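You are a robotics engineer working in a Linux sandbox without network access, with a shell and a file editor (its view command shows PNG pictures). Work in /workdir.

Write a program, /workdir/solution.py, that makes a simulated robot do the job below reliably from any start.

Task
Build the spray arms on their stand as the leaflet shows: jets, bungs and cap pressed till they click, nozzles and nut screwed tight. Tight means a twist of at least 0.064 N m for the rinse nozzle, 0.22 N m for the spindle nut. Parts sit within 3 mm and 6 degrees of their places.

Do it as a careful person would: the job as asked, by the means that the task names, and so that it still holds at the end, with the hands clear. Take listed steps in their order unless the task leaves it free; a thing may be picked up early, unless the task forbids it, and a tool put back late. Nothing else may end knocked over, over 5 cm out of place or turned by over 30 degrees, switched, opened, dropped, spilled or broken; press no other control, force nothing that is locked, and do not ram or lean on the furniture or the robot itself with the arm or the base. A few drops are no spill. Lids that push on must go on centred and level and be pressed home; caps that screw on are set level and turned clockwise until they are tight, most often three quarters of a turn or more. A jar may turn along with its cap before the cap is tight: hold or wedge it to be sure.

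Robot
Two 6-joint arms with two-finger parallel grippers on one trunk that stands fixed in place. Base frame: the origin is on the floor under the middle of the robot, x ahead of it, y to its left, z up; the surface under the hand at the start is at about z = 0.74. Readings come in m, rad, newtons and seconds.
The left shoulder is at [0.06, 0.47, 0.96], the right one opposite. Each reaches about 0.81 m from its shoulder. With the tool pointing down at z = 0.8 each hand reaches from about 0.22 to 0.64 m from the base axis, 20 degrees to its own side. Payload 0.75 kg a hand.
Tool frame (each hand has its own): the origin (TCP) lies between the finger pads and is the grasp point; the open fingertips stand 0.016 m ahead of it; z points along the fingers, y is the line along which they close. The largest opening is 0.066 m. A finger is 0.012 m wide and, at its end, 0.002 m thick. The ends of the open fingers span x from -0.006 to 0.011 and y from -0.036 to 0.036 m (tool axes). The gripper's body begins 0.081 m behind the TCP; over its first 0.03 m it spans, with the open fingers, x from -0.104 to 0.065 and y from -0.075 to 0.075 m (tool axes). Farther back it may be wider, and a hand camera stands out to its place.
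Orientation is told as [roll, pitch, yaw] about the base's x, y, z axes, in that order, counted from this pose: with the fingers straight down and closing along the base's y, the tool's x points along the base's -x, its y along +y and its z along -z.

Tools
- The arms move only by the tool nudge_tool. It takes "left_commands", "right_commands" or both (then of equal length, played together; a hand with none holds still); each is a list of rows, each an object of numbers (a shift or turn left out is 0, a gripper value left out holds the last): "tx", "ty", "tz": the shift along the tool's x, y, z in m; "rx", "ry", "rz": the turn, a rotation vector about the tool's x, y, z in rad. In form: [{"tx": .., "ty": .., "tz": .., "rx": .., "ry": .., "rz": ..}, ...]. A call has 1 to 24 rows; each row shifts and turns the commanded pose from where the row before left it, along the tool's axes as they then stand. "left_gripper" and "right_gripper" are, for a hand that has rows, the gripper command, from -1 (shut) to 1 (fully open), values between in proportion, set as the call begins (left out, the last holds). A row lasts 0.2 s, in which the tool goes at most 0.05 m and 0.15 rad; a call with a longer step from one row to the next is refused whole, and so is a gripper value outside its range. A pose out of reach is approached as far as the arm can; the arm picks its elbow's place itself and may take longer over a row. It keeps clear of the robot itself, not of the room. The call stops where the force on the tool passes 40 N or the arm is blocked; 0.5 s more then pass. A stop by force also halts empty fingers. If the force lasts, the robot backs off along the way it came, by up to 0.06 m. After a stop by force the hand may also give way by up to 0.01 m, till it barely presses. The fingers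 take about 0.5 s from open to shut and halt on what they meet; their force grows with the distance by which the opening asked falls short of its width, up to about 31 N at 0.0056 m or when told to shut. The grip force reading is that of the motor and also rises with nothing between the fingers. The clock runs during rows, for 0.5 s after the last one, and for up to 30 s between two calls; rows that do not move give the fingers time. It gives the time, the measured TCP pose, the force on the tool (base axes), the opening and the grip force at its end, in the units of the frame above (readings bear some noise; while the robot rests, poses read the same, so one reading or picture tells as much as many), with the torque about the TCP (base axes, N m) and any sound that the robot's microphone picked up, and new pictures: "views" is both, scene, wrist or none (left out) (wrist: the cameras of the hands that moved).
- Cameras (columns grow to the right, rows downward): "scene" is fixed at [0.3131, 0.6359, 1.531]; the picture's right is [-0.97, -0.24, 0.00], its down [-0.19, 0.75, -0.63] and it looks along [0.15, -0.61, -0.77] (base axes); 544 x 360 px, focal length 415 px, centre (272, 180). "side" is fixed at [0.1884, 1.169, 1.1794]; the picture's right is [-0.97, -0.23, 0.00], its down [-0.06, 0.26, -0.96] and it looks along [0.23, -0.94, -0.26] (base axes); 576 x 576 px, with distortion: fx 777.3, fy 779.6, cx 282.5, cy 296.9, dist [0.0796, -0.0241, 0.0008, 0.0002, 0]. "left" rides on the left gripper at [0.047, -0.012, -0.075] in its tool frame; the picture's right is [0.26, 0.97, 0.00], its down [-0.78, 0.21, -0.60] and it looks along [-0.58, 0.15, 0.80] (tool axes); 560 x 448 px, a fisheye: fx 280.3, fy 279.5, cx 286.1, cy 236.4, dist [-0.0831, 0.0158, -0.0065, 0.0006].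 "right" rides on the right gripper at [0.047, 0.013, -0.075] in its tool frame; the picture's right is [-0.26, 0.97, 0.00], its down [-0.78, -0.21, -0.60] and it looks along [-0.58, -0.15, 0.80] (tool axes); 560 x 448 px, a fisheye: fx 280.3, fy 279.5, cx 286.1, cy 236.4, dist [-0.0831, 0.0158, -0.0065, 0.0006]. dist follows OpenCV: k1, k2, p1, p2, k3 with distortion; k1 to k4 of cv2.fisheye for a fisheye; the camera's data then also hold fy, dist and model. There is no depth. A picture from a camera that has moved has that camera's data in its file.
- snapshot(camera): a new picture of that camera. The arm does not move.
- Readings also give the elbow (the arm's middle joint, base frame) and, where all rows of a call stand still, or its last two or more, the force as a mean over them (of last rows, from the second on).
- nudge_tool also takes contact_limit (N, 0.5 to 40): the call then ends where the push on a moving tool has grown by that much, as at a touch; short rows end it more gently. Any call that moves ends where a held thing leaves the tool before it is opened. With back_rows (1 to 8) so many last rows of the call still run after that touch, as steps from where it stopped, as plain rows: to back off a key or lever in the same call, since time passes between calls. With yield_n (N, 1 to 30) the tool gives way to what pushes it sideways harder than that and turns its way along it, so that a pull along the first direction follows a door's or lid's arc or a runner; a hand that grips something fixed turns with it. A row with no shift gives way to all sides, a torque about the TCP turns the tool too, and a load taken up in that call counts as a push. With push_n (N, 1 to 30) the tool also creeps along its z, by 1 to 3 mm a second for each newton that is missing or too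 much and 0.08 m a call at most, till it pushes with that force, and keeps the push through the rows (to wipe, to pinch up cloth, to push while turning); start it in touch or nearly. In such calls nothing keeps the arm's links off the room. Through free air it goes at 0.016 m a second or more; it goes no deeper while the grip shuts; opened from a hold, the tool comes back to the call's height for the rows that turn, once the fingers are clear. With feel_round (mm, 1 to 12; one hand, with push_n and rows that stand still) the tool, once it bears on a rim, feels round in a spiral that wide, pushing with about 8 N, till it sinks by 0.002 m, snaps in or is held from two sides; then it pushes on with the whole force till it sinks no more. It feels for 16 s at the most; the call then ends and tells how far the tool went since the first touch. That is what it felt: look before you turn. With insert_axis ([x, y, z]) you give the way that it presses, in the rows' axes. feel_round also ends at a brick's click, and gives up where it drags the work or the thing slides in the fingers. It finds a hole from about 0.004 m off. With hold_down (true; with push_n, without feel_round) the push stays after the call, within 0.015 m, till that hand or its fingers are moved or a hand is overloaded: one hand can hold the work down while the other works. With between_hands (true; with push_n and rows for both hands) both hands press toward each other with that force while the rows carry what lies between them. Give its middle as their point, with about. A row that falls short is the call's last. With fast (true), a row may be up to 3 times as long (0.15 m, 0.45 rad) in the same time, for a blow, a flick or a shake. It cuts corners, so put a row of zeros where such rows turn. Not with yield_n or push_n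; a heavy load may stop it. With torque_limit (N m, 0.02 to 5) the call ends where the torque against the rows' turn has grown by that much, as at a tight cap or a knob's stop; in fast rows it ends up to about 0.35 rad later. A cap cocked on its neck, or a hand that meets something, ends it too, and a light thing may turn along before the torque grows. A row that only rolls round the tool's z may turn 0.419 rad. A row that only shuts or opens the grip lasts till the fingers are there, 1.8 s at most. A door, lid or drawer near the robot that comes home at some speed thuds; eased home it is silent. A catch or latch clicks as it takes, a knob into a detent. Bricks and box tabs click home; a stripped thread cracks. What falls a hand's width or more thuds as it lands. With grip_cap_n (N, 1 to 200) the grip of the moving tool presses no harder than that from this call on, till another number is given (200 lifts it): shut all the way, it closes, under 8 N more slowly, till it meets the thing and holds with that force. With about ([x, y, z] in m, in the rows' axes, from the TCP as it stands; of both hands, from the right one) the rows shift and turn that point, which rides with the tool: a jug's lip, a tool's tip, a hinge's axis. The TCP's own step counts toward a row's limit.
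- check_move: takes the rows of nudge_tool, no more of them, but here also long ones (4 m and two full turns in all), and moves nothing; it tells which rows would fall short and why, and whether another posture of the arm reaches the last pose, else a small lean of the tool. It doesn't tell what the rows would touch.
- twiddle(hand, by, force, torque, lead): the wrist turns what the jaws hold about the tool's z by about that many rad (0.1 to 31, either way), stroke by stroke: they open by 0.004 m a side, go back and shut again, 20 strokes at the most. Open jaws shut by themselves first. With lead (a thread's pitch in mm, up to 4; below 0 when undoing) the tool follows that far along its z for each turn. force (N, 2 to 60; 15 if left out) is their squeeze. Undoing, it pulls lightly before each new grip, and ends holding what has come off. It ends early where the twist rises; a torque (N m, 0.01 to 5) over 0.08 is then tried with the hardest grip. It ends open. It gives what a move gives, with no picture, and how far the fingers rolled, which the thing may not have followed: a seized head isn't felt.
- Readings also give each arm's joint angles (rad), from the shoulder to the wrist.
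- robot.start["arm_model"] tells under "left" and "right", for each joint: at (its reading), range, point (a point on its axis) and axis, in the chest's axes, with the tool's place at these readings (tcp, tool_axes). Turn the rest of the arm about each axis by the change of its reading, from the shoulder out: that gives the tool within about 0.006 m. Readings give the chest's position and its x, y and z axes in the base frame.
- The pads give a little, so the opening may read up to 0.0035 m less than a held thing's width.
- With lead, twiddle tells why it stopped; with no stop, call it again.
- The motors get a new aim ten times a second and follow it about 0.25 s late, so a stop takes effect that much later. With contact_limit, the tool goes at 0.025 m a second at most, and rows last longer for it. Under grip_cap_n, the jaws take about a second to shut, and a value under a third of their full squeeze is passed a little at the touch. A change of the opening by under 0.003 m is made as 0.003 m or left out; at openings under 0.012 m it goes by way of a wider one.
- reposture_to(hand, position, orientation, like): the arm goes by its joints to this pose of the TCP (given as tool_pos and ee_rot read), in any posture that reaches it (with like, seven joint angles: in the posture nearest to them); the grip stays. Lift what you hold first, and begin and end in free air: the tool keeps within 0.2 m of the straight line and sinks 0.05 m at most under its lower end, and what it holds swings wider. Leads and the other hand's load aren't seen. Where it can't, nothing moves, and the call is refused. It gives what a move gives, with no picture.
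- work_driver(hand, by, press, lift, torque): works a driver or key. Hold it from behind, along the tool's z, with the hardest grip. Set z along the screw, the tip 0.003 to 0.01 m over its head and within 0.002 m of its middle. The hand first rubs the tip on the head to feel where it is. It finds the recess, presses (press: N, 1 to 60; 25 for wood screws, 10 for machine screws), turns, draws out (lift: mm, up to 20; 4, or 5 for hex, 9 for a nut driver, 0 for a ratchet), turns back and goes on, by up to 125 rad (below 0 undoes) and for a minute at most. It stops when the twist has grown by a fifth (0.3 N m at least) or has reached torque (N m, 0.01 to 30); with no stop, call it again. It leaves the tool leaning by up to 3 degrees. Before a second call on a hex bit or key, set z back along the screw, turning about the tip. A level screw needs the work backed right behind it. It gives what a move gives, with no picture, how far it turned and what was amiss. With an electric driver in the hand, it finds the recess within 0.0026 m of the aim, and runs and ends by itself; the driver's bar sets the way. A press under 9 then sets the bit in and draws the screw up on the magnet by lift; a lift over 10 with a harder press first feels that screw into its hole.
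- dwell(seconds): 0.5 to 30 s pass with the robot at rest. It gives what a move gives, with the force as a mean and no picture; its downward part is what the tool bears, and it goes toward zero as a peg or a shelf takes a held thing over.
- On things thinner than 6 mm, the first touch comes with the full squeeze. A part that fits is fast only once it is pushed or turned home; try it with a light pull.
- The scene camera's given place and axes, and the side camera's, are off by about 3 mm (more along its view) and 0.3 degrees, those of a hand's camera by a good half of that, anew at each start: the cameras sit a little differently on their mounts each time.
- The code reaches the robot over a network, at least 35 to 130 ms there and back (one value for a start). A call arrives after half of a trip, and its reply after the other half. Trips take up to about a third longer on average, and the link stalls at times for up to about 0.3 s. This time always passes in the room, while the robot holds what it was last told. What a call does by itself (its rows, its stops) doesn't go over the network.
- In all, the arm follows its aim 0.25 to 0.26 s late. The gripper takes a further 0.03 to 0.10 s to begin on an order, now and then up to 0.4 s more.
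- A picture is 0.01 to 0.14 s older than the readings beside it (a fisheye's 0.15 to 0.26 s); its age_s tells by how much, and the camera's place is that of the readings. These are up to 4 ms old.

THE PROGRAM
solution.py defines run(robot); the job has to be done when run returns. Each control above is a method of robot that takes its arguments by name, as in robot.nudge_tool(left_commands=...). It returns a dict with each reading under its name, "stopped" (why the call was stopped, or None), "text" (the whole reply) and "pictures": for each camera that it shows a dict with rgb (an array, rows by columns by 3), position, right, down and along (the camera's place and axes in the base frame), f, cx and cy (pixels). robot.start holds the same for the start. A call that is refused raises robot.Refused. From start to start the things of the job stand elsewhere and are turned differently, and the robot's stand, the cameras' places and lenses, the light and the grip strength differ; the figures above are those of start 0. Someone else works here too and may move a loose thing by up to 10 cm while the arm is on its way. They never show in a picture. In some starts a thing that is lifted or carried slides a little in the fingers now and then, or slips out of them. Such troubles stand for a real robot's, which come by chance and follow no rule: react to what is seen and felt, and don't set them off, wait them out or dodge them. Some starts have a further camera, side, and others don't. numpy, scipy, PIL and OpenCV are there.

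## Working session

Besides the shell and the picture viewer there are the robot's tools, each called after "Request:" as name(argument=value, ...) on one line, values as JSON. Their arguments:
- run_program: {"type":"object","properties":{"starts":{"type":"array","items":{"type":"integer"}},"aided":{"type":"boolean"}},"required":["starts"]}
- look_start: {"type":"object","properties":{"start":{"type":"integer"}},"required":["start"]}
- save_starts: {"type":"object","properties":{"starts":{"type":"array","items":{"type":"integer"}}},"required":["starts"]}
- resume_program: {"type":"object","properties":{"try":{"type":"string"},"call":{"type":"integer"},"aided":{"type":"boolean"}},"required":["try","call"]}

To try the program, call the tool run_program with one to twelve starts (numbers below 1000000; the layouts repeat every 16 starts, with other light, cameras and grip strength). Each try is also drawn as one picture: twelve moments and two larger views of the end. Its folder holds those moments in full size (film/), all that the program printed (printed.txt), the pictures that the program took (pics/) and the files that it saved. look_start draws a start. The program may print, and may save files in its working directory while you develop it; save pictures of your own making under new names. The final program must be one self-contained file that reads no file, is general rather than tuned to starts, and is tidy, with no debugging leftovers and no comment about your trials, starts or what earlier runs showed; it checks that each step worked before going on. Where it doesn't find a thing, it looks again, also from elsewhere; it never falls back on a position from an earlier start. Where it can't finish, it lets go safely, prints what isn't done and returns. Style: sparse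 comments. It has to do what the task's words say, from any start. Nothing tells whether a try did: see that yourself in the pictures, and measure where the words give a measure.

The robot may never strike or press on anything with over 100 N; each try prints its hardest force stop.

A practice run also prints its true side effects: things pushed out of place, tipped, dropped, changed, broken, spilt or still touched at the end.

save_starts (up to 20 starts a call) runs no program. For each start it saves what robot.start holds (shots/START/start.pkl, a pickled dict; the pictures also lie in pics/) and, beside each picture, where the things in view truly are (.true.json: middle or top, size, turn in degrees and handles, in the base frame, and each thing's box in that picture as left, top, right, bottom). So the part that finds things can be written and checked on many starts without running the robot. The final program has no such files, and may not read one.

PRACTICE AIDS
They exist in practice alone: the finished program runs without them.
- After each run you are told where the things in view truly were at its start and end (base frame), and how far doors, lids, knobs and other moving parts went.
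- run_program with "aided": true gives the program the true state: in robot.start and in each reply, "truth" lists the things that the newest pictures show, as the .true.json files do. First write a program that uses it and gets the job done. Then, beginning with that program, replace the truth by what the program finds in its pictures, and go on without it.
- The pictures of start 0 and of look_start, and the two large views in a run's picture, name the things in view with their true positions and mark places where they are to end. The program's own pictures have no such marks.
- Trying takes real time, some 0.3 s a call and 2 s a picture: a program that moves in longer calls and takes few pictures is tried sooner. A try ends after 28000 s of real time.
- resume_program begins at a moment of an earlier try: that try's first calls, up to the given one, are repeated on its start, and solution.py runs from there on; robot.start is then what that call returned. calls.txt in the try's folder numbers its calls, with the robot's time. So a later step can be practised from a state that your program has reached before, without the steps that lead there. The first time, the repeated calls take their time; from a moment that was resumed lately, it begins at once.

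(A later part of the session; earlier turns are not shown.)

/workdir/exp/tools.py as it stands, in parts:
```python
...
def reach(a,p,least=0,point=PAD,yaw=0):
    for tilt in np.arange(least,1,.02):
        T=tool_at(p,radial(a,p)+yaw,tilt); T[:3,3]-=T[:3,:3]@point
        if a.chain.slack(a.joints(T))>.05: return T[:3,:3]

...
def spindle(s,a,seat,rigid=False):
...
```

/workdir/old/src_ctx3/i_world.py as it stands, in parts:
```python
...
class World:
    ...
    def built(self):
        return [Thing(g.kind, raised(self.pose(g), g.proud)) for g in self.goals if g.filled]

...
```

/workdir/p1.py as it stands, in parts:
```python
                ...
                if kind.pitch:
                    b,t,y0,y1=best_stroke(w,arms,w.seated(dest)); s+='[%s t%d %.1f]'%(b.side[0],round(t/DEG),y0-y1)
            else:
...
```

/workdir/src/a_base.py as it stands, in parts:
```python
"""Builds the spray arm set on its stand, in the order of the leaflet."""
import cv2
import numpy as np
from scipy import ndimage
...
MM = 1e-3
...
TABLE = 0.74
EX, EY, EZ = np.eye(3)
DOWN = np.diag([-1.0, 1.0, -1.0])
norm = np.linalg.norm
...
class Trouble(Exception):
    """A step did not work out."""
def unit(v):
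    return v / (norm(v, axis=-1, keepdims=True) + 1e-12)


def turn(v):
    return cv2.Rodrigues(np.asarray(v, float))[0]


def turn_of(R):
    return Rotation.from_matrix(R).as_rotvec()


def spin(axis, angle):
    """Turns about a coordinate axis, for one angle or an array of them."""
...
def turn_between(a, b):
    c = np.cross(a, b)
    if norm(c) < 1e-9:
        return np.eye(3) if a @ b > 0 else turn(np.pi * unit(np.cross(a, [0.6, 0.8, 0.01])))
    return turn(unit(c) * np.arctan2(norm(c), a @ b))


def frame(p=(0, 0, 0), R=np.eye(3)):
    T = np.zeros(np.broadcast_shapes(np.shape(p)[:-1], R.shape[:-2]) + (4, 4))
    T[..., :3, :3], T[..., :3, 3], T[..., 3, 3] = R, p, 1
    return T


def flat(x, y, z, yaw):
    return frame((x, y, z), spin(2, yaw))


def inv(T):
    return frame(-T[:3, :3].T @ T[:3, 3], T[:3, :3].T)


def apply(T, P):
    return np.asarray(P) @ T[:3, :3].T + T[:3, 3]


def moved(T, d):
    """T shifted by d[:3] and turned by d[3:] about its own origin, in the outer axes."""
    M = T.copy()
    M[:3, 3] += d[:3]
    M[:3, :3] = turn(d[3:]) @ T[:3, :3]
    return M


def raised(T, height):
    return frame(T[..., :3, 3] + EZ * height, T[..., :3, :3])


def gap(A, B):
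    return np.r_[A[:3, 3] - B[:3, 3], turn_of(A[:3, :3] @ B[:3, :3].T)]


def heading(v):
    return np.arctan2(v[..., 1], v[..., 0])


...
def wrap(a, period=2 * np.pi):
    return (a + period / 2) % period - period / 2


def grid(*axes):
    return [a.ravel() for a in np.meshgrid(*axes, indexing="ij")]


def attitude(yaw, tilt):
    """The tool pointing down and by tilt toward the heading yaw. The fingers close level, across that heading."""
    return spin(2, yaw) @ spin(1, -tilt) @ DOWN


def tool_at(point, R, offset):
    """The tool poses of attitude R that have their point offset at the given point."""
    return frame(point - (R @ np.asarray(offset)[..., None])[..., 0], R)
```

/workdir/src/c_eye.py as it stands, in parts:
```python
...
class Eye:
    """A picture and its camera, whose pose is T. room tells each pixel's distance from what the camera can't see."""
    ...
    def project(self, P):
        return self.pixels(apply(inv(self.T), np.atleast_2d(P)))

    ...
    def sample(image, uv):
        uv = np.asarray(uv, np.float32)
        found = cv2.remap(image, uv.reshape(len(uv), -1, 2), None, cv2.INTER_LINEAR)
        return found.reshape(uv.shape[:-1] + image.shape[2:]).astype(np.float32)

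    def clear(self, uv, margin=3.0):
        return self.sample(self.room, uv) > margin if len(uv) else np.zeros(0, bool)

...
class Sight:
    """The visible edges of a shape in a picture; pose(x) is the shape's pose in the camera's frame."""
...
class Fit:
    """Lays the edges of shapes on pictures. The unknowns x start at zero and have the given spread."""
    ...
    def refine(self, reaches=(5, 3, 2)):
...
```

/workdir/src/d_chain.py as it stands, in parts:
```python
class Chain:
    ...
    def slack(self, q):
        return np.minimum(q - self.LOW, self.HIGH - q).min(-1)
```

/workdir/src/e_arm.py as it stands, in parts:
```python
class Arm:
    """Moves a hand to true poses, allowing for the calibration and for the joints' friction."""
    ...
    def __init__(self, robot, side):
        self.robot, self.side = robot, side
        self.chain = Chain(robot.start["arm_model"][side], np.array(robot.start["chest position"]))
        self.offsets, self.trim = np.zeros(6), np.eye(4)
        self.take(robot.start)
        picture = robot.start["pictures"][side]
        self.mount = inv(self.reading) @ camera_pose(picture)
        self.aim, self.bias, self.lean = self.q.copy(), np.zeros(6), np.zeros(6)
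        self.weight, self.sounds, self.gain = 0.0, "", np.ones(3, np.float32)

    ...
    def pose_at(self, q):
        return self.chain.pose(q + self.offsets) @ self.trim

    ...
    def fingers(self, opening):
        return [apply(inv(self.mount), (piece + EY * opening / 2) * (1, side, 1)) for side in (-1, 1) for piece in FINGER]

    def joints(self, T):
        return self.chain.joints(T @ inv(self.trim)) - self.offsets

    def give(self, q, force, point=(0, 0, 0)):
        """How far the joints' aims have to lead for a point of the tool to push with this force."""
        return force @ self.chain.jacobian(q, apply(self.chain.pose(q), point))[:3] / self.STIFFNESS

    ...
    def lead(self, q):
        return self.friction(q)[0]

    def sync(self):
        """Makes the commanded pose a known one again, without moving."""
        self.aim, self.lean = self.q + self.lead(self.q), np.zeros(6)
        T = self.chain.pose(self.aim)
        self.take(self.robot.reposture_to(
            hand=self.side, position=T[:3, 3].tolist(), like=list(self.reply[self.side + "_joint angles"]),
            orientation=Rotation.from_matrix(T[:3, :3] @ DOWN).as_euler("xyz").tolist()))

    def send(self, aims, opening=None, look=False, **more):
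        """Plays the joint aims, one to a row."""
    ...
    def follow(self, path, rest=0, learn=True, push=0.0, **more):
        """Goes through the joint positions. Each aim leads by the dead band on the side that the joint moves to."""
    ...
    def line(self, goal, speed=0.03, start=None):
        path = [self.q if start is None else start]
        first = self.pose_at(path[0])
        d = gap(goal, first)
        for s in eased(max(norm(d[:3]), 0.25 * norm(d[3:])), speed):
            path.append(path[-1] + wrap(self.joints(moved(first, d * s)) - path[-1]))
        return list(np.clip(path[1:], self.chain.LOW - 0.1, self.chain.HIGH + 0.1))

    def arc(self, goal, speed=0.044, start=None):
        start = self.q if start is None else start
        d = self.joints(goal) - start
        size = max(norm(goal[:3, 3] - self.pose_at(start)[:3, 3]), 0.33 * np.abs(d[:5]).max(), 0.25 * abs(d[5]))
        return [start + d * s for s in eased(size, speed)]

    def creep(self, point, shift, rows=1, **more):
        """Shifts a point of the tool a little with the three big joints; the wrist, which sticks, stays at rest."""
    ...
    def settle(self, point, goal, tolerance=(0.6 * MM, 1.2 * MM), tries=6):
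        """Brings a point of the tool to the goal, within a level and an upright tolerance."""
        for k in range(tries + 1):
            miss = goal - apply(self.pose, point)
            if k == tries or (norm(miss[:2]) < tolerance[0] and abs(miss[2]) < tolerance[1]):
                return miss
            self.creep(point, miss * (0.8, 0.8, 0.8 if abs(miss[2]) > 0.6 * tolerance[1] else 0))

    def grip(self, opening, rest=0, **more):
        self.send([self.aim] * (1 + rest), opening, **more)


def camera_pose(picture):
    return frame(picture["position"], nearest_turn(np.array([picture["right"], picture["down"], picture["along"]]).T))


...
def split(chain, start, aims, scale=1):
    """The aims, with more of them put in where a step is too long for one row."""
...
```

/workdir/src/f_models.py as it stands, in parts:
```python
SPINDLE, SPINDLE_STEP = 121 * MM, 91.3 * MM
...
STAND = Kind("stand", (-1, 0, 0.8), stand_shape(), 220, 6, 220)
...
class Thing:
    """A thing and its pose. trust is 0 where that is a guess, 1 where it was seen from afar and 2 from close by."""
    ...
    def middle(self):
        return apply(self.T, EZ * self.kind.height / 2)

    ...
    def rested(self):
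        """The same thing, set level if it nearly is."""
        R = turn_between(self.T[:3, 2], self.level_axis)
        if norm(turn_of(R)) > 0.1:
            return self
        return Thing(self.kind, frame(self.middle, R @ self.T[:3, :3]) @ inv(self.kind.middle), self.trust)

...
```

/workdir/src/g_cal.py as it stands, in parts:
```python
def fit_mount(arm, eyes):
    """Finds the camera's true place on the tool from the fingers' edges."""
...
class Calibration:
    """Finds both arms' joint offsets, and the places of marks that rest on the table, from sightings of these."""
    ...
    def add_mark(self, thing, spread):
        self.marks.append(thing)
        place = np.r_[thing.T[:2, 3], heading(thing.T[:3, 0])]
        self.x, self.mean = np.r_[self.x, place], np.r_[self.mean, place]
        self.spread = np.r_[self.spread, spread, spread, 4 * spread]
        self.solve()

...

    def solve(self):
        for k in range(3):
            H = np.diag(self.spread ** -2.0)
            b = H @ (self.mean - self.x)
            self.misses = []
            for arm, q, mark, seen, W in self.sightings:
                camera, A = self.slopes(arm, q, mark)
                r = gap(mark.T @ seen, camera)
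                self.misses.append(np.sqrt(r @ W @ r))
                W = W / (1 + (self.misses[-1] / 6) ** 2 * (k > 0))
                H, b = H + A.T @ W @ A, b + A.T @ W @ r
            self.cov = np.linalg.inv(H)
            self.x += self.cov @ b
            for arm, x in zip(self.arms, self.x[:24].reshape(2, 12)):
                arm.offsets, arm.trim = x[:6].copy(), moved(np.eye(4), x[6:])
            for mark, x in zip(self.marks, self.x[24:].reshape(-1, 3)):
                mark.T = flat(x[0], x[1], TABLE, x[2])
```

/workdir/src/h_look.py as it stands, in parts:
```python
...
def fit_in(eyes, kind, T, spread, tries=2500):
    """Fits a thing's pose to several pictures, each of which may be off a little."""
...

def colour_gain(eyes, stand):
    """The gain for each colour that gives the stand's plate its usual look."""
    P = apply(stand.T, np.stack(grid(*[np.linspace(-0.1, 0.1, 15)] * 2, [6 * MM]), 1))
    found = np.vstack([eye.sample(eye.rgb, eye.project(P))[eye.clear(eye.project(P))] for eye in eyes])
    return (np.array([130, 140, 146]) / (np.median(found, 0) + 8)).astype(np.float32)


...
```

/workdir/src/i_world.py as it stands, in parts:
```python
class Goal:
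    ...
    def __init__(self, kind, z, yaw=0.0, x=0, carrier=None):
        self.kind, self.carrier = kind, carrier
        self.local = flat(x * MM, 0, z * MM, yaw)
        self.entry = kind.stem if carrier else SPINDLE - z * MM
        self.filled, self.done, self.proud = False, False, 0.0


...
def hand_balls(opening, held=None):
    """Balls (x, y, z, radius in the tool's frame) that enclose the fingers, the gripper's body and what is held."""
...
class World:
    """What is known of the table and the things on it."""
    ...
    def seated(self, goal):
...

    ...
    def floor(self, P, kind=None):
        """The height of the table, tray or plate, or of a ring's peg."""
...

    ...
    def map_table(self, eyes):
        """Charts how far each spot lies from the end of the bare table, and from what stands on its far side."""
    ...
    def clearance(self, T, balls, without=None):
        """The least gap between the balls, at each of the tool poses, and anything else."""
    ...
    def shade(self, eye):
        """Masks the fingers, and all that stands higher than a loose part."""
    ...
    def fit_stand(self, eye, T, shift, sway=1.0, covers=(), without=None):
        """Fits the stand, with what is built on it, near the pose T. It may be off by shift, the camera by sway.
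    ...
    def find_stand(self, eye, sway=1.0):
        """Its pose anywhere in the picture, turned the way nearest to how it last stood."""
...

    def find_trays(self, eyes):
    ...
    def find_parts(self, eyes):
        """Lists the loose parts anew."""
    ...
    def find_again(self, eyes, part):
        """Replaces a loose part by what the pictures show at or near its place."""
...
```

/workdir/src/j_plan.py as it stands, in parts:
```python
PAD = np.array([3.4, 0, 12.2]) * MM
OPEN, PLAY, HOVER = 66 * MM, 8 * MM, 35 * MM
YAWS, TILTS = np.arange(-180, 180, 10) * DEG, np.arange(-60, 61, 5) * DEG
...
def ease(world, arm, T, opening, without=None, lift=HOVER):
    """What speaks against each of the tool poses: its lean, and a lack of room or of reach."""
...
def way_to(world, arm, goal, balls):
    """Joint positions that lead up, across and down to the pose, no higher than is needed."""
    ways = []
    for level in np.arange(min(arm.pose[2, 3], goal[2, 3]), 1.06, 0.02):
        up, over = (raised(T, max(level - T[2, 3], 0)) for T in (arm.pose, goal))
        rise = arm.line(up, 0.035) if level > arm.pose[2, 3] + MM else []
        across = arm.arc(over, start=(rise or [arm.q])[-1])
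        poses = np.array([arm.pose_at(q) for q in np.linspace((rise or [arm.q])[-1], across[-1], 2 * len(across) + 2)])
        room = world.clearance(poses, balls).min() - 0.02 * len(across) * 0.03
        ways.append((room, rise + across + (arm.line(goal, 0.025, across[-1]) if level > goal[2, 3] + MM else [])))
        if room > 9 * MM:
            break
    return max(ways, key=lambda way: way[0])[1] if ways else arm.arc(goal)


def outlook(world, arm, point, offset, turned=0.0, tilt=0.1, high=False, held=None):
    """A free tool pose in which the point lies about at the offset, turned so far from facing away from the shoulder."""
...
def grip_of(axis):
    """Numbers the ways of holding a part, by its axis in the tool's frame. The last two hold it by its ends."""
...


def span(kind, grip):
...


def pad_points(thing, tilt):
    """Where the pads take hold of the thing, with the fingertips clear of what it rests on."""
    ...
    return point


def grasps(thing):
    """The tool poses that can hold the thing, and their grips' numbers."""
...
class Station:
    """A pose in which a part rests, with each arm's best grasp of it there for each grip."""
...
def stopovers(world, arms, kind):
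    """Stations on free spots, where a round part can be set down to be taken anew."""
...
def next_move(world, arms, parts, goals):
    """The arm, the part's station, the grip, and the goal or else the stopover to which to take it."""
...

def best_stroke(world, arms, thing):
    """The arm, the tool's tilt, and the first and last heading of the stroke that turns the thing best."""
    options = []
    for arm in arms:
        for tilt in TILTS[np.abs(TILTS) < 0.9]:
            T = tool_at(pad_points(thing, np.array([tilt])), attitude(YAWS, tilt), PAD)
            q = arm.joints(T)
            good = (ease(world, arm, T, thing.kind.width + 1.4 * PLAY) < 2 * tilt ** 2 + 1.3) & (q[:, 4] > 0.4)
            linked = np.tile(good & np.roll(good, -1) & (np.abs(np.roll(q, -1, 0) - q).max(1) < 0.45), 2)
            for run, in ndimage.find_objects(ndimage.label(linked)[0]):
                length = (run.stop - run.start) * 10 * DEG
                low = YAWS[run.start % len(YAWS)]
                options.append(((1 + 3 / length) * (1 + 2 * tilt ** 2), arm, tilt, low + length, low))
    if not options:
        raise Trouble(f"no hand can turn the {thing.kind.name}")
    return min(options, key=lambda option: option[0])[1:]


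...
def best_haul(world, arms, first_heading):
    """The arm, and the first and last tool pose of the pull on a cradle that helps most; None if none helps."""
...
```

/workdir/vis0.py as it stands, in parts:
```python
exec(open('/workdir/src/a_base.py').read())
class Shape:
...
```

```bash
cd /workdir && python3 - <<'E'
def sub(f,a,b):
    s=open(f).read(); assert a in s,(f,a); open(f,'w').write(s.replace(a,b,1))
sub('src/j_plan.py','def best_stroke(world, arms, thing):','def best_stroke(world, arms, thing, at_hand):')
sub('src/j_plan.py','(1 + 3 / length) * (1 + 2 * tilt ** 2), arm','(1 + 3 / length) * (1 + 2 * tilt ** 2) - 0.2 * (arm is at_hand), arm')
sub('p1.py','w.seated(dest))','w.seated(dest),a)')
sub('src/j_plan.py',"        room = world.clearance(poses, balls).min() - 0.02 * len(across) * 0.03\n","        room = world.clearance(poses, balls).min() - 0.6 * MM * len(across)\n")
E
cat > src/k_job.py <<'E'
class Hands:
    """Moves the arms about the table, and keeps the knowledge of it up to date."""

    def __init__(self, robot):
        self.robot, self.world = robot, World()
        self.arms = [Arm(robot, side) for side in ("left", "right")]
        self.out, self.held, self.origin, self.searches = None, None, None, 0

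    def nearest(self, point):
        return self.arms[int(point[1] < 0)]

    def travel(self, arm, goal, opening=None, look=True):
        if self.out not in (None, arm):
            self.park()
        self.out = arm
        balls = hand_balls(max(opening or 0, arm.opening), self.held)
        arm.follow(way_to(self.world, arm, goal, balls), rest=2 * look, opening=opening, look=look)
        return arm.eye() if look else None

    def park(self):
        if self.out:
            self.travel(self.out, frame((0.3, 0.36 * np.sign(self.out.chain.shoulder[1]), 0.97), DOWN), look=False)
        self.out = None

    def view(self, arm, point, offset, *how, **more):
        arm = self.out if self.held else arm
        goal = outlook(self.world, arm, point, np.array(offset), *how, held=self.held, **more)
        return self.travel(arm, goal, None if self.held else OPEN)

    def retreat(self, arm):
        """Rises till the fingers are free to open."""
        poses = raised(arm.pose, np.arange(0.02, 0.15, 0.01)[:, None])
        free = self.world.clearance(poses, hand_balls(OPEN, self.held)) > 8 * MM
        arm.follow(arm.line(poses[free.argmax() if free.any() else -1], 0.015), learn=False)

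    def table_views(self, arm):
        side, twist = np.sign(arm.chain.shoulder[1]), (-1) ** self.searches
        for x, y, turned, tilt in ((0.34, 0.07, 0.7, 0), (0.56, 0.12, 0.3, 0.3), (0.55, 0.26, -0.6, 0.2),
                                   (0.53, 0.44, 0.5, 0.1), (0.35, 0.44, -0.9, 0), (0.36, 0.25, 1.0, -0.1)):
            yield self.view(arm, np.array([x, side * y, TABLE]), EZ * 0.17, turned * side * twist, tilt, high=True)

    def stand_views(self, arm):
        for distance, turned, tilt in ((0.2, 0, 0.2), (0.15, 0.9, 0.3), (0.15, -0.9, 0.3)):
            yield self.view(arm, self.world.stand.T[:3, 3] + EZ * 0.03, EZ * distance, turned, tilt, high=True)

    def seek_stand(self, eyes, sway=1.0):
        """Looks for the stand in the pictures, and then from above."""
        near = self.world.stand.T[:3, 3] if self.world.stand else np.array([0.5, 0, TABLE])
        more = (self.view(arm, near + shift, EZ * 0.24, turned, 0.2, high=True)
                for shift, turned in ((0, 0), (-0.08 * EX, 0.8), (0.08 * EX, -0.8))
                for arm in sorted(self.arms, key=lambda arm: arm is not self.out))
        for eye in itertools.chain(eyes, more):
            stand = self.world.find_stand(eye, sway)
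            if stand:
                self.world.stand = stand
                return
        raise Trouble("the stand is not to be seen")

    def survey(self):
        """Calibrates the arms and their cameras, and finds the stand, the trays and the parts."""
        world, calibration, eyes = self.world, Calibration(self.arms), []
        for arm in self.arms:
            first = arm.eye()
            arm.sync()
            arm.follow(arm.arc(frame((0.33, 0.33 * np.sign(arm.chain.shoulder[1]), 0.97), DOWN)), rest=2,
                       opening=30 * MM, look=True)
            fit_mount(arm, [first, arm.eye()])
        scene = self.robot.start["pictures"]["scene"]
        world.stand = world.find_stand(Eye(scene, camera_pose(scene)))
        if not world.stand:
            self.seek_stand([], 6.0)
        calibration.add_mark(world.stand, 8 * MM)
        for arm in self.arms:
            for eye in itertools.chain(self.stand_views(arm), self.table_views(arm)):
                eyes.append(eye)
                if 0 < calibration.sight(eye, world.stand, 0.55) < 0.4:
                    stand = world.find_stand(eye, 1.0 if calibration.knows(arm) else 6.0)
                    if stand:
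                        world.stand, arm.stale = stand, list(eyes[:-1])
                        calibration.add_mark(stand, 15 * MM)
                        calibration.sight(eye, stand, 0.55)
                calibration.solve(eyes)
            arm.gain = colour_gain(eyes[-9:], calibration.seen_in)
        self.park()
        world.find_trays(eyes)
        for mark in world.trays:
            calibration.add_mark(mark, 4 * MM)
            for eye in eyes:
                calibration.sight(eye, mark, 0.5)
        calibration.solve(eyes)
        world.map_table(eyes)
        world.find_parts(eyes)

    def search(self, kind):
        """Looks the whole table over again, from other sides than the last time."""
        world = self.world
        self.searches += 1
        world.phantoms = world.phantoms if self.searches % 3 else []
        eyes = [eye for arm in sorted(self.arms, key=lambda arm: arm is not self.out)
                for eye in itertools.chain(self.stand_views(arm), self.table_views(arm))]
        self.locate(eyes[9], 6 * MM)
        world.find_trays(eyes)
        world.find_parts(eyes)

    def inspect(self, part):
        point = part.middle
        arm = self.nearest(point)
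        distance = 0.17 if part.kind.length else 0.09
        self.world.find_again([self.view(arm, point, EZ * distance, turned) for turned in (-0.7, 0.7)], part)

    def locate(self, eye, shift=2 * MM, without=None):
        """The fit of the stand in the picture; None if it had to be sought elsewhere."""
        covers = [(self.held.kind.shape, inv(eye.arm.mount) @ self.held.T)] if self.held else []
        for shift in (shift, shift + 8 * MM):
            fit = self.world.fit_stand(eye, self.world.stand.T, shift, 1.0, covers, without)
            if fit.share > 0.55 and fit.count > 40:
                self.world.stand = Thing(STAND, fit.T)
                return fit
        self.seek_stand([])

    def approach(self, arm, pose, opening=None):
        """Goes to the pose, which is given on the stand, and returns the stand's fit as seen from there."""
        local = inv(self.world.stand.T) @ pose
        for _ in range(3):
            goal = self.world.stand.T @ local
            if arm.chain.slack(arm.joints(goal)) < 0.01:
                break
            eye = self.travel(arm, goal, opening)
            if self.held:
                self.check_held(eye)
            fit = self.locate(eye)
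            if fit and norm(gap(self.world.stand.T @ local, goal)[:3]) < 8 * MM:
                return fit
        raise Trouble("the stand is not where it was")

    def check_held(self, eye):
        """Measures how the part lies in the fingers."""
        kind, camera = self.held.kind, inv(eye.arm.mount)
        part = inv(frame(PAD)) @ self.held.T

        def fitted(spread):
            fit = Fit([Sight(eye, kind.shape, lambda x: camera @ moved(frame(PAD), x) @ part)], spread).search().refine()
            return fit.share, moved(frame(PAD), fit.x) @ part

        share, T = fitted((2 * MM, 0.7 * MM, 2 * MM, 0.015, 0.06, 0.015))
        if share < 0.7:
            share, T = max((share + 0.08, T), fitted((5 * MM, 0.7 * MM, 5 * MM, 0.04, 0.3, 0.04)), key=lambda f: f[0])
        if share < 0.45:
            raise Trouble(f"the {kind.name} is not in the fingers as it should be")
        self.held = Thing(kind, T)

    def pick(self, arm, station, grip):
        """Takes up the part, unless it turns out to lie otherwise than was thought."""
        world, part = self.world, station.thing
        kind, choice = part.kind, station.choice[self.arms.index(arm), grip]
        width, above = span(kind, grip), raised(station.tools[choice], HOVER)
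        wide = [min(width + more, OPEN) for more in (3 * PLAY, 2 * PLAY)]
        wide = [w for w in wide if world.clearance(above[None], hand_balls(w), part)[0] > 4 * MM] + [width + PLAY]
        eye = self.travel(arm, above, wide[0])
        world.shade(eye)
        lean = (0.02, 0.02, 0.02) if kind.length else (0.05, 0.05, 0.08 if part.lying else 0.001)
        fit = fit_in([eye], kind, part.T, (2 * MM, 2 * MM, MM) + lean, 1200)
        seen = Thing(kind, fit.T).rested()
        if fit.share < (0.45 if part.trust == 2 else 0.62) or fit.count < 15:
            part.trust = 0
            return False
        tool = grasps(seen)[0][choice]
        arm.follow(arm.line(tool, 0.008), opening=width + PLAY)
        arm.settle(PAD, apply(tool, PAD), (MM, MM), 4)
        world.loose.remove(part)
        self.held, self.origin = Thing(kind, inv(arm.pose) @ seen.T), seen
        self.held.T[1, 3] -= self.held.middle[1]
        arm.grip(width - kind.squeeze)
        if not self.holding(arm) or arm.opening > width + 3 * MM:
            raise Trouble(f"the fingers missed the {kind.name}")
        arm.weight = kind.weight
        arm.follow(arm.line(raised(arm.pose, 30 * MM), 0.008), rest=2, look=True)
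        self.check_held(arm.eye())
        return True

    def holding(self, arm):
        kind = self.held.kind
        return arm.opening > span(kind, grip_of(self.held.T[:3, 2])) - 0.75 * kind.squeeze

    def release(self, arm):
        arm.grip(min(max(arm.opening, 5 * MM) + PLAY + 1.5 * MM, OPEN))
        self.held, arm.weight = None, 0.0
        self.retreat(arm)

    def set_down(self, arm, stations):
        """Puts the held part on the station that suits the grip best."""
        k, grip = self.arms.index(arm), grip_of(self.held.T[:3, 2])
        station = min(stations, key=lambda s: s.toll[k, grip], default=None)
        if not station or station.toll[k, grip] == np.inf:
            return False
        tool, kind = station.tools[station.way_in[k, grip]].copy(), self.held.kind
        self.check_held(self.travel(arm, raised(tool, 25 * MM)))
        part = Thing(kind, tool @ self.held.T)
        tool[:2, 3] += (station.thing.middle - part.middle)[:2]
        tool[2, 3] += max(station.thing.bottom - part.bottom, -1.5 * MM)
        arm.follow(arm.line(tool, 0.006))
        arm.settle(PAD, apply(tool, PAD), (3 * MM, MM), 2)
        self.world.loose.append(Thing(kind, station.thing.T, 0))
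        self.release(arm)
        return True

    def recover(self):
        """Frees the hand after a mishap."""
        arm, world = self.out, self.world
        if not arm:
            return
        arm.sync()
        if self.held and self.holding(arm) and not any(g.kind is self.held.kind and self.threaded(g) for g in world.goals):
            self.retreat(arm)
            kind = self.held.kind
            stations = [Station(world, self.arms, self.origin)] if kind.length else stopovers(world, self.arms, kind)
            if self.set_down(arm, stations):
                return
            self.travel(arm, raised(self.origin.T @ inv(self.held.T), 2 * MM), look=False)
        if self.held:
            part = Thing(self.held.kind, arm.pose @ self.held.T, 0)
            part.T[2, 3] += world.floor(part.middle) - part.bottom
            world.loose.append(part)
        self.release(arm)

    def threaded(self, goal):
        return False


class Job(Hands):
    """Builds the spray arms."""

    def haul(self):
        """Draws the stand into good reach."""
        world = self.world
        first_heading = heading(world.stand.T[:3, 0])
        for _ in range(4):
            plan = best_haul(world, self.arms, first_heading)
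            if not plan:
                return
            arm, first, last = plan
            local, shift = inv(world.stand.T) @ first, apply(last, PAD) - apply(first, PAD)
            tool = self.approach(arm, raised(first, 45 * MM), 32 * MM).frames[None] @ local
            arm.follow(arm.line(tool, 0.01))
            arm.settle(PAD, apply(tool, PAD), (2 * MM, 2 * MM), 2)
            arm.grip(0)
            try:
                if arm.opening > 7 * MM:
                    self.pull(arm, shift, turn_of(last[:3, :3] @ first[:3, :3].T))
            finally:
                moved_by = arm.pose @ inv(tool) @ world.stand.T
                world.stand = Thing(STAND, flat(*moved_by[:2, 3], TABLE, heading(moved_by[:3, 0])))
            arm.grip(30 * MM)
            self.retreat(arm)
            self.locate(self.view(arm, world.stand.T[:3, 3], EZ * 0.16, high=True), 8 * MM)

    def pull(self, arm, shift, turned):
        end, R, force = apply(arm.pose, PAD) + shift, arm.pose[:3, :3], 8.0
        for _ in range(14):
            here = apply(arm.pose, PAD)
            left, way = norm((end - here)[:2]), unit((end - here) * (1, 1, 0))
            if left < 6 * MM:
                break
            step = min(left, 25 * MM)
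            share = np.clip(1 - (left - step) / norm(shift), 0, 1)
            q = arm.line(tool_at(end - way * (left - step), turn(turned * share) @ R, PAD))[-1]
            arm.lead_to(q + arm.lead(q) + arm.give(q, way * force + EZ * 2, PAD), (0.3, 0.6, 1))
            force = np.clip(force + 150 * (step - (apply(arm.pose, PAD) - here) @ way), 3, 14)
        arm.follow([arm.q] * 2, learn=False)

    def place(self, arm, goal):
        """Puts the held part in its hole or on the spindle."""
        world, kind = self.world, goal.kind
        for attempt in range(3):
            yaws = np.arange(2) * np.pi if kind.length else YAWS
            tools = world.pose(goal) @ frame(R=spin(2, yaws)) @ inv(self.held.T)
            cost = ease(world, arm, tools, kind.width + PLAY, lift=goal.entry + 12 * MM)
            if cost.min() == np.inf:
                raise Trouble(f"the {kind.name} can't be brought to its place in this grip")
            cost += 0.05 * np.abs(arm.joints(tools) - arm.q).max(1) + 0.03 * attempt * np.cos(yaws)
            fit = self.approach(arm, raised(tools[cost.argmin()], goal.entry + 12 * MM))
            arm.sounds = ""
            if self.insert(arm, goal, fit.frames[goal.carrier] @ goal.local, attempt > 0):
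                goal.filled, goal.proud = True, kind.loose
                if kind.click:
                    self.press(arm, goal, PAD)
                self.release(arm)
                return self.examine(arm, goal)
        raise Trouble(f"the {kind.name} would not go on")

    def insert(self, arm, goal, seat, feel):
        """Lowers the part to its seat in stages, and tells whether it got there."""
        kind, tip, part = goal.kind, self.held.T[:3, 3], arm.pose @ self.held.T
        R = turn_between(part[:3, 2], seat[:3, 2]) @ part[:3, :3]
        if kind.length:
            R = spin(2, wrap(heading(seat[:3, 0]) - heading(R[:, 0]), np.pi)) @ R

        def go(height, speed, **more):
            arm.follow(arm.line(frame(apply(seat, EZ * height), R) @ inv(self.held.T), speed), **more)

        def below(height):
            return apply(inv(seat) @ arm.pose, tip)[2] < height

        go(goal.entry + 5 * MM, 0.004)
        arm.settle(tip, apply(seat, EZ * (goal.entry + 5 * MM)), (0.6 * MM if goal.carrier else MM, 1.5 * MM), 4)
        lips = [goal.entry] + ([] if goal.carrier else [SPINDLE_STEP - goal.local[2, 3]])
        stages = [(max(lip - 8 * MM, kind.loose - 2 * MM), lip - 2.5 * MM) for lip in lips if lip > kind.loose + 3 * MM]
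        for k, (aim, passed) in enumerate(stages + [(kind.loose - 2 * MM, kind.loose + 3 * MM)]):
            if k == 0:
                arm.creep(tip, apply(seat, EZ * aim) * EZ - apply(arm.pose, tip) * EZ, 3)
            elif not below(kind.loose + MM):
                go(aim, 0.008, learn=False)
            if not below(passed) and (feel or k):
                arm.send([arm.aim] * 2, push_n=8, feel_round=3, insert_axis=(-arm.pose[2, :3]).tolist())
                arm.sync()
            if not below(passed):
                go(goal.entry + 12 * MM, 0.008, learn=False)
                return False
        return True

    def press(self, arm, goal, point):
        rest = arm.aim
        for share in (0.65, 0.95, 1.2, 1.45, 1.7):
            if "snap" not in arm.sounds:
                arm.lead_to(rest + arm.give(arm.q, -EZ * share * goal.kind.click, point), (0.5, 1, 1))
        if "snap" in arm.sounds:
            goal.done, goal.proud = True, 0.0
        arm.lead_to(rest, (0.7, 1))

    def press_again(self, goal):
        """Presses on the part's top with the fingers shut."""
        world, kind = self.world, goal.kind
        yaw, tilt = grid(YAWS, TILTS)
        tips = np.c_[3.4 + 5 * np.clip(tilt / 0.15, -1, 1), 0 * tilt, 0 * tilt + 15.7] * MM
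        tools = tool_at(apply(world.pose(goal), EZ * (kind.height + 4 * MM)), attitude(yaw, tilt), tips)
        costs = np.array([ease(world, arm, tools, 0) for arm in self.arms])
        k, best = np.unravel_index(costs.argmin(), costs.shape)
        if costs[k, best] == np.inf:
            raise Trouble(f"no hand can press the {kind.name}")
        arm, tip = self.arms[k], tips[best]
        seat = self.approach(arm, raised(tools[best], 25 * MM), 30 * MM).frames[goal.carrier] @ goal.local
        top = apply(seat, EZ * (kind.height + kind.loose + 4 * MM))
        arm.grip(0)
        arm.follow(arm.line(tool_at(top, tools[best][:3, :3], tip), 0.006))
        arm.settle(tip, top, (0.8 * MM, 1.5 * MM), 4)
        arm.sounds = ""
        arm.creep(tip, -EZ * 6 * MM, 2)
        self.press(arm, goal, tip)
        self.retreat(arm)
        goal.presses += 1
        self.examine(arm, goal)

    def screw(self, goal):
        """Turns the part clockwise, stroke by stroke, till the fingers have twice slipped at more than its torque."""
        kind, part = goal.kind, self.world.seated(goal)
        arm, tilt, first, last = best_stroke(self.world, self.arms, part, self.out)
        yaws = np.linspace(first, last, int((first - last) / (0.26 - 0.12 * abs(tilt))) + 2)
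        height = (pad_points(part, np.array([tilt]))[0] - part.T[:3, 3])[2]
        opening, needed = kind.width + 1.4 * PLAY, 2 * np.pi * goal.proud / kind.pitch
        above = tool_at(apply(part.T, EZ * (height + 25 * MM)), attitude(first, tilt), PAD)
        seat = self.approach(arm, above, opening).frames[goal.carrier] @ goal.local
        turned, slips, at = 0.0, 0, 0
        while slips < (2 if turned > 0.6 * needed else 4) and turned < 1.3 * needed + 12:
            point = apply(seat, EZ * (height + max(needed - turned, 0) * kind.pitch / (2 * np.pi)))
            tools = tool_at(point, attitude(yaws, tilt), PAD)
            path = list(np.unwrap(arm.joints(tools), axis=0))
            arm.follow(path[at - 1::-1] if at else arm.line(tools[0], 0.008), fast=bool(at), learn=not at)
            arm.settle(PAD, point, (1.5 * MM, 1.5 * MM), 2)
            arm.grip(kind.width - kind.squeeze)
            if not kind.width - 4 * MM < arm.opening < kind.width + 2 * MM:
                raise Trouble(f"the fingers missed the {kind.name}")
            at, tight = 0, False
            while at < len(path) - 1 and not tight:
                piece = path[at + 1:at + (4 if slips else 7)]
                arm.follow(piece, rest=1, learn=False, fast=True, push=2.5)
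                at, turned = at + len(piece), turned + len(piece) * (yaws[0] - yaws[1])
                tight = arm.twist() > 1.4 * kind.tight * np.cos(tilt)
            slips = slips + 1 if tight else 0
            arm.grip(opening)
        goal.proud, goal.done = max(needed - turned, 0) * kind.pitch / (2 * np.pi), slips >= 2
        self.retreat(arm)
        self.examine(arm, goal)

    def examine(self, arm, goal):
        """Checks from the side that the part is in its place, and how high it sits."""
        world, kind, best = self.world, goal.kind, (0.0, None)
        point = world.seated(goal).middle
        facing = wrap(heading(-arm.pose[:3, 0]) - heading(point - arm.chain.shoulder))
        for turned in (facing, facing + 1.3, facing - 1.3):
            eye = self.view(arm, point, np.array([-0.06, 0, 0.04]) * (1.5 if kind.length else 1), turned, 0.1)
            stand = self.locate(eye, without=goal)
            if not stand:
                continue
            seat = inv(eye.T) @ stand.frames[goal.carrier] @ goal.local

            def pose(x):
                return moved(frame(EZ * goal.proud), x)

            sight = Sight(eye, kind.shape, lambda x: seat @ pose(x), lambda x: stand.covers)
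            fit = Fit([sight], (0.4 * MM, 0.4 * MM, 2.5 * MM, 0.02, 0.02, 0.015)).search().refine()
            best = max(best, (fit.share * (fit.count > 25), pose(fit.x)), key=lambda found: found[0])
            if best[0] > 0.62:
                break
        share, T = best
        goal.filled = share > 0.5 and T[2, 3] < kind.loose + 3.5 * MM
        goal.proud = max(T[2, 3], 0) if goal.filled else 0.0
        if kind.click or kind.tight:
            sure = goal.done or (goal.presses > 1 and goal.proud < 0.6 * kind.loose)
            goal.done = goal.filled and sure and goal.proud < (1.6 if kind.tight else 2.5) * MM
        else:
            goal.done = goal.filled
        if not goal.filled:
            part = Thing(kind, world.pose(goal) @ T) if share > 0.5 else Thing(kind, raised(world.pose(goal), 0), 0)
            world.loose.append(part)
        if goal.done:
            goal.proud = 0.0

    def advance(self, step):
        """Does the next thing that this step of the leaflet needs."""
        world, kind = self.world, step[0].kind
        for goal in step:
            if goal.filled and not goal.done:
                return self.screw(goal) if kind.tight else self.press_again(goal)
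        parts = [part for part in world.loose if part.kind is kind]
        for part in parts:
            if not part.trust:
                return self.inspect(part)
        move = next_move(world, self.arms, parts, [goal for goal in step if not goal.filled]) if parts else None
        if not move:
            return self.search(kind)
        arm, station, grip, where = move
        if not self.pick(arm, station, grip):
            return None
        if isinstance(where, Goal):
            return self.place(arm, where)
        if not self.set_down(arm, [where]):
            raise Trouble(f"the {kind.name} can't be set down in this grip")

    def attempt(self, action, *arguments):
        try:
            action(*arguments)
            return True
        except (Trouble, self.robot.Refused) as trouble:
            print(trouble)
        for _ in range(3):
            try:
                self.recover()
                break
            except (Trouble, self.robot.Refused) as trouble:
                print(trouble)
        return False

    def build(self):
        if not any(self.attempt(self.survey) for _ in range(2)):
            return
        any(self.attempt(self.haul) for _ in range(3))
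        for step in self.world.steps:
            for _ in range(12 + 8 * len(step)):
                if not all(goal.done for goal in step):
                    self.attempt(self.advance, step)
            if not all(goal.done for goal in step):
                return


def run(robot):
    job = Job(robot)
    job.build()
    job.attempt(job.park)
    undone = [goal.kind.name for goal in job.world.goals if not goal.done]
    print("Not done: " + ", ".join(undone) if undone else "The spray arms are built.")
E
python3 - <<'E'
def sub(f,a,b):
    s=open(f).read(); assert a in s,(f,a); open(f,'w').write(s.replace(a,b,1))
sub('src/a_base.py','import cv2\n','import itertools\n\nimport cv2\n')
sub('src/i_world.py','self.filled, self.done, self.proud = False, False, 0.0','self.filled, self.done, self.proud, self.presses = False, False, 0.0, 0')
sub('src/e_arm.py','''    def grip(self,''','''    def lead_to(self, aim, shares):
        self.send(split(self.chain, self.aim, [self.aim + (aim - self.aim) * share for share in shares]))

    def twist(self):
        """The torque with which the wrist turns clockwise."""
        return (self.aim[5] - self.q[5] - self.bias[5] - self.BAND[5]) * self.STIFFNESS[5]

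    def grip(self,''')
sub('src/g_cal.py','''    def solve(self):
''','''    def knows(self, arm):
        return sum(sighting[0] is arm for sighting in self.sightings) > 1

    def solve(self, eyes=()):
        """Updates the arms, the marks and the camera poses of the pictures."""
''')
sub('src/g_cal.py','''                mark.T = flat(x[0], x[1], TABLE, x[2])''','''                mark.T = flat(x[0], x[1], TABLE, x[2])
        for eye in eyes:
            eye.T = eye.arm.pose_at(eye.q) @ eye.arm.mount''')
sub('src/h_look.py','''def colour_gain(eyes, stand):
    """The gain for each colour that gives the stand's plate its usual look."""
    P = apply(stand.T, np.stack(grid(*[np.linspace(-0.1, 0.1, 15)] * 2, [6 * MM]), 1))
    found = np.vstack([eye.sample(eye.rgb, eye.project(P))[eye.clear(eye.project(P))] for eye in eyes])
    return (np.array([130, 140, 146]) / (np.median(found, 0) + 8)).astype(np.float32)
''','''def colour_gain(seen):
    """The gain for each colour that gives the stand's plate its usual look; seen pairs pictures with the stand in them."""
    P = np.stack(grid(*[np.linspace(-0.1, 0.1, 15)] * 2, [6 * MM]), 1)
    spots = [(eye, eye.project(apply(stand.T, P))) for eye, stand in seen]
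    found = np.vstack([eye.sample(eye.rgb, uv)[eye.clear(uv)] for eye, uv in spots])
    return (np.array([130, 140, 146]) / (np.median(found, 0) + 8)).astype(np.float32)
''')
sub('src/k_job.py','''            for eye in itertools.chain(self.stand_views(arm), self.table_views(arm)):
                eyes.append(eye)
                if 0 < calibration.sight(eye, world.stand, 0.55) < 0.4:
                    stand = world.find_stand(eye, 1.0 if calibration.knows(arm) else 6.0)
                    if stand:
                        world.stand, arm.stale = stand, list(eyes[:-1])
                        calibration.add_mark(stand, 15 * MM)
                        calibration.sight(eye, stand, 0.55)
                calibration.solve(eyes)
            arm.gain = colour_gain(eyes[-9:], calibration.seen_in)
''','''            seen = []
            for eye in itertools.chain(self.stand_views(arm), self.table_views(arm)):
                share = calibration.sight(eye, world.stand, 0.55)
                stand = 0 < share < 0.4 and world.find_stand(eye, 1.0 if calibration.knows(arm) else 6.0)
                if stand:
                    world.stand = stand
                    calibration.add_mark(stand, 15 * MM)
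                    share = calibration.sight(eye, stand, 0.55)
                eyes.append(eye)
                seen += [(eye, world.stand)] * int(share > 0.55)
                calibration.solve(eyes)
            if not calibration.knows(arm):
                raise Trouble(f"the {arm.side} hand's camera doesn't see the stand")
            arm.gain = colour_gain(seen)
''')
E
grep -n "inhand\|held " runs/0{10,12,14,16,17,20,21,23}_start*/log.txt 2>/dev/null | cut -c1-150 | head -60; cat runs/023_start9/calls.txt | tail -3; ls runs/023_start9 runs/023_start9/pics | head -30
```

```text
runs/010_start0/log.txt:19:  held ring 0.75 43 [ -0.55  -0.22   0.18   2.78 -27.64   0.03] sd [ 0.19  0.12  0.43 13.14 16.52 15.  ]
runs/010_start0/log.txt:20:  held ring 0.82 46 [ 0.1   0.05 -0.08 -1.01  6.88 -0.01] sd [ 0.22  0.13  0.46 12.63 15.01 15.  ]
runs/010_start0/log.txt:40:  held wide arm 0.95 164 [-0.12  0.02  0.17  5.24 -3.02 -6.28] sd [ 0.14  0.07  0.18 10.77  1.54  0.68]
runs/010_start0/log.txt:41:  held wide arm 0.91 157 [-0.02  0.   -0.01  4.57  0.75 -0.19] sd [ 0.14  0.07  0.16 10.89  1.57  0.71]
runs/010_start9/log.txt:23:  held ring 0.72 39 [ -0.23  -0.1    0.85   0.79 -25.5    0.  ] sd [ 0.22  0.12  0.48 13.77 17.21 15.  ]
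runs/010_start9/log.txt:24:  held ring 0.66 37 [-0.42 -0.22  0.91 -1.59  4.31 -0.03] sd [ 0.26  0.15  0.57 13.63 16.83 15.  ]
runs/010_start9/log.txt:44:  held wide arm 0.97 173 [-0.29  0.1   0.42  6.23 -3.01  0.04] sd [ 0.12  0.07  0.16 10.52  1.5   0.66]
runs/010_start9/log.txt:45:  held wide arm 0.92 165 [-0.03 -0.01 -0.02  6.6   0.65  0.18] sd [ 0.11  0.07  0.16 10.89  1.7   0.73]
runs/012_start9/log.txt:18:  held jet 0.83 34 [ 1.23 -0.03  1.79  0.07  5.58 -0.  ] sd [ 0.46  0.15  0.84 13.29 19.45 15.  ]
runs/012_start9/log.txt:19:  held jet 0.8 33 [-0.26  0.09  0.5   1.18  3.7   0.01] sd [ 0.41  0.13  0.75 12.92 15.55 15.  ]
runs/012_start9/log.txt:45:  held jet 0.89 40 [ 0.11 -0.06 -0.13 -7.08 28.36  0.77] sd [ 0.4   0.15  0.77 12.67 13.29 14.97]
runs/012_start9/log.txt:46:  held jet 0.86 39 [-0.06  0.06  0.12 -3.8   6.15  0.47] sd [ 0.4   0.17  0.77 12.44 12.66 14.96]
runs/012_start9/log.txt:50:the left arm was stopped: stopped in row 2 (left hand): it sank and bears again, or is held from two sides; the commanded p
runs/012_start9/log.txt:51:feel 9.9s p [444.4   -6.37 804.99] w 13.7 g 28.7 F [-0.6, -0.84, 8.78] T [0.06, 0.1, -0.04] lead [ -1. -18.  -6.   1.  -2. 
runs/012_start9/log.txt:63:  held jet 0.74 31 [-0.17  0.02  0.75  0.06  5.23 -0.  ] sd [ 0.43  0.14  0.84 13.07 19.58 15.  ]
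runs/012_start9/log.txt:64:  held jet 0.88 36 [-0.2   0.11  0.32 -1.43 -1.46  0.01] sd [ 0.38  0.14  0.76 12.39 13.75 15.  ]
runs/012_start9/log.txt:85:  held jet 0.93 44 [-0.02 -0.02 -0.14  2.46 -3.07 -0.44] sd [ 0.38  0.14  0.76 11.79 12.39 14.91]
runs/012_start9/log.txt:86:  held jet 0.87 41 [-0.33  0.1   0.65  0.64  5.06 -0.11] sd [ 0.37  0.14  0.71 11.71 12.42 14.9 ]
runs/016_start9/log.txt:7:  held bung 0.94 51 [-0.01  0.13  0.85 -3.14 -3.16  0.89] sd [ 0.22  0.1   0.42 10.32  9.52 14.68]
runs/016_start9/log.txt:8:  held bung 0.83 45 [-0.15  0.02  0.33 -0.79  6.5   0.22] sd [ 0.22  0.1   0.42 10.82 13.98 14.71]
runs/016_start9/log.txt:14:the left arm was stopped: stopped in row 2 (left hand): it sank and bears again, or is held from two sides; the commanded p
runs/016_start9/log.txt:15:feel 9.4s p [506.63   3.1  810.02] w 20.7 g 28.1 F [0.31, 0.72, 8.32] T [0.09, 0.08, -0.01] lead [ -0. -25.  -9.   1.  -2. 
runs/016_start9/log.txt:31:  held spacer 1.0 52 [-0.68 -0.17 -0.36 -0.59  6.82  0.01] sd [ 0.33  0.16  0.57 11.4  14.26 15.  ]
runs/016_start9/log.txt:32:  held spacer 0.95 50 [-0.28  0.04  0.4   0.1   4.44 -0.  ] sd [ 0.31  0.14  0.52 10.41 12.06 15.  ]
runs/016_start9/log.txt:48:  held narrow arm 0.9 139 [ 0.07 -0.14 -0.01  2.13  0.12  2.01] sd [ 0.11  0.07  0.17 11.55  2.06  0.79]
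runs/016_start9/log.txt:49:  held narrow arm 0.89 141 [-0.15 -0.02 -0.04  4.28  1.09  0.65] sd [ 0.11  0.07  0.19 10.72  2.27  0.85]
runs/016_start9/log.txt:65:  held nozzle 0.89 49 [ -0.54  -0.16  -0.18   7.1  -18.63   0.03] sd [ 0.29  0.13  0.57 12.47 13.75 15.  ]
runs/016_start9/log.txt:66:  held nozzle 0.85 47 [ 0.01  0.11 -0.13  3.69 -1.06  0.04] sd [ 0.35  0.16  0.63 13.46 14.9  15.  ]
runs/017_start9/log.txt:18:  held nozzle 0.98 52 [  0.36  -0.16  -0.04   1.21 -26.21  -0.42] sd [ 0.25  0.12  0.49 12.24 12.27 14.69]
runs/017_start9/log.txt:19:  held nozzle 0.98 52 [-0.05 -0.02  0.37  3.87  3.39 -1.31] sd [ 0.27  0.13  0.6  11.95 12.37 14.68]
runs/020_start9/log.txt:6:  held ring 0.82 47 [ -0.48  -0.22   0.26   2.18 -29.1    0.01] sd [ 0.18  0.12  0.41 12.57 14.62 15.  ]
runs/020_start9/log.txt:7:  held ring 0.7 40 [-0.4  -0.    0.69  1.   -5.5   0.02] sd [ 0.2   0.13  0.48 13.4  14.94 15.  ]
runs/020_start9/log.txt:22:  held nut 0.87 58 [ -0.18  -0.06   0.97   5.13 -23.76   0.11] sd [ 0.18  0.14  0.4  12.39 14.08 15.  ]
runs/020_start9/log.txt:23:  held nut 0.7 49 [ -0.32  -0.16   0.68   9.52 -12.87   0.36] sd [ 0.17  0.13  0.39 11.97 12.07 15.  ]
runs/023_start9/log.txt:8:  held cap 0.49 20 [-0.31 -0.31 -0.37 -2.03  2.67 -0.01] sd [ 0.45  0.17  0.69 14.01 38.36 15.  ]
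runs/023_start9/log.txt:9:  held cap 0.58 25 [-0.04 -0.04  0.14 -2.22  2.25 -0.01] sd [ 0.37  0.17  0.61 13.76 21.1  15.  ]
473 926.5 s nudge_tool
474 928.6 s nudge_tool
475 933.0 s nudge_tool
runs/023_start9:
calls.txt
film
film.png
log.txt
pics
printed.txt
shots.pkl
solution.py
state.pkl
states.pkl

runs/023_start9/pics:
509_right.json
509_right.png
510_right.json
510_right.png
519_right.json
519_right.png
520_right.json
520_right.png
532_right.json
532_right.png
533_right.json
533_right.png
536_right.json
536_right.png
537_right.json
537_right.png
```

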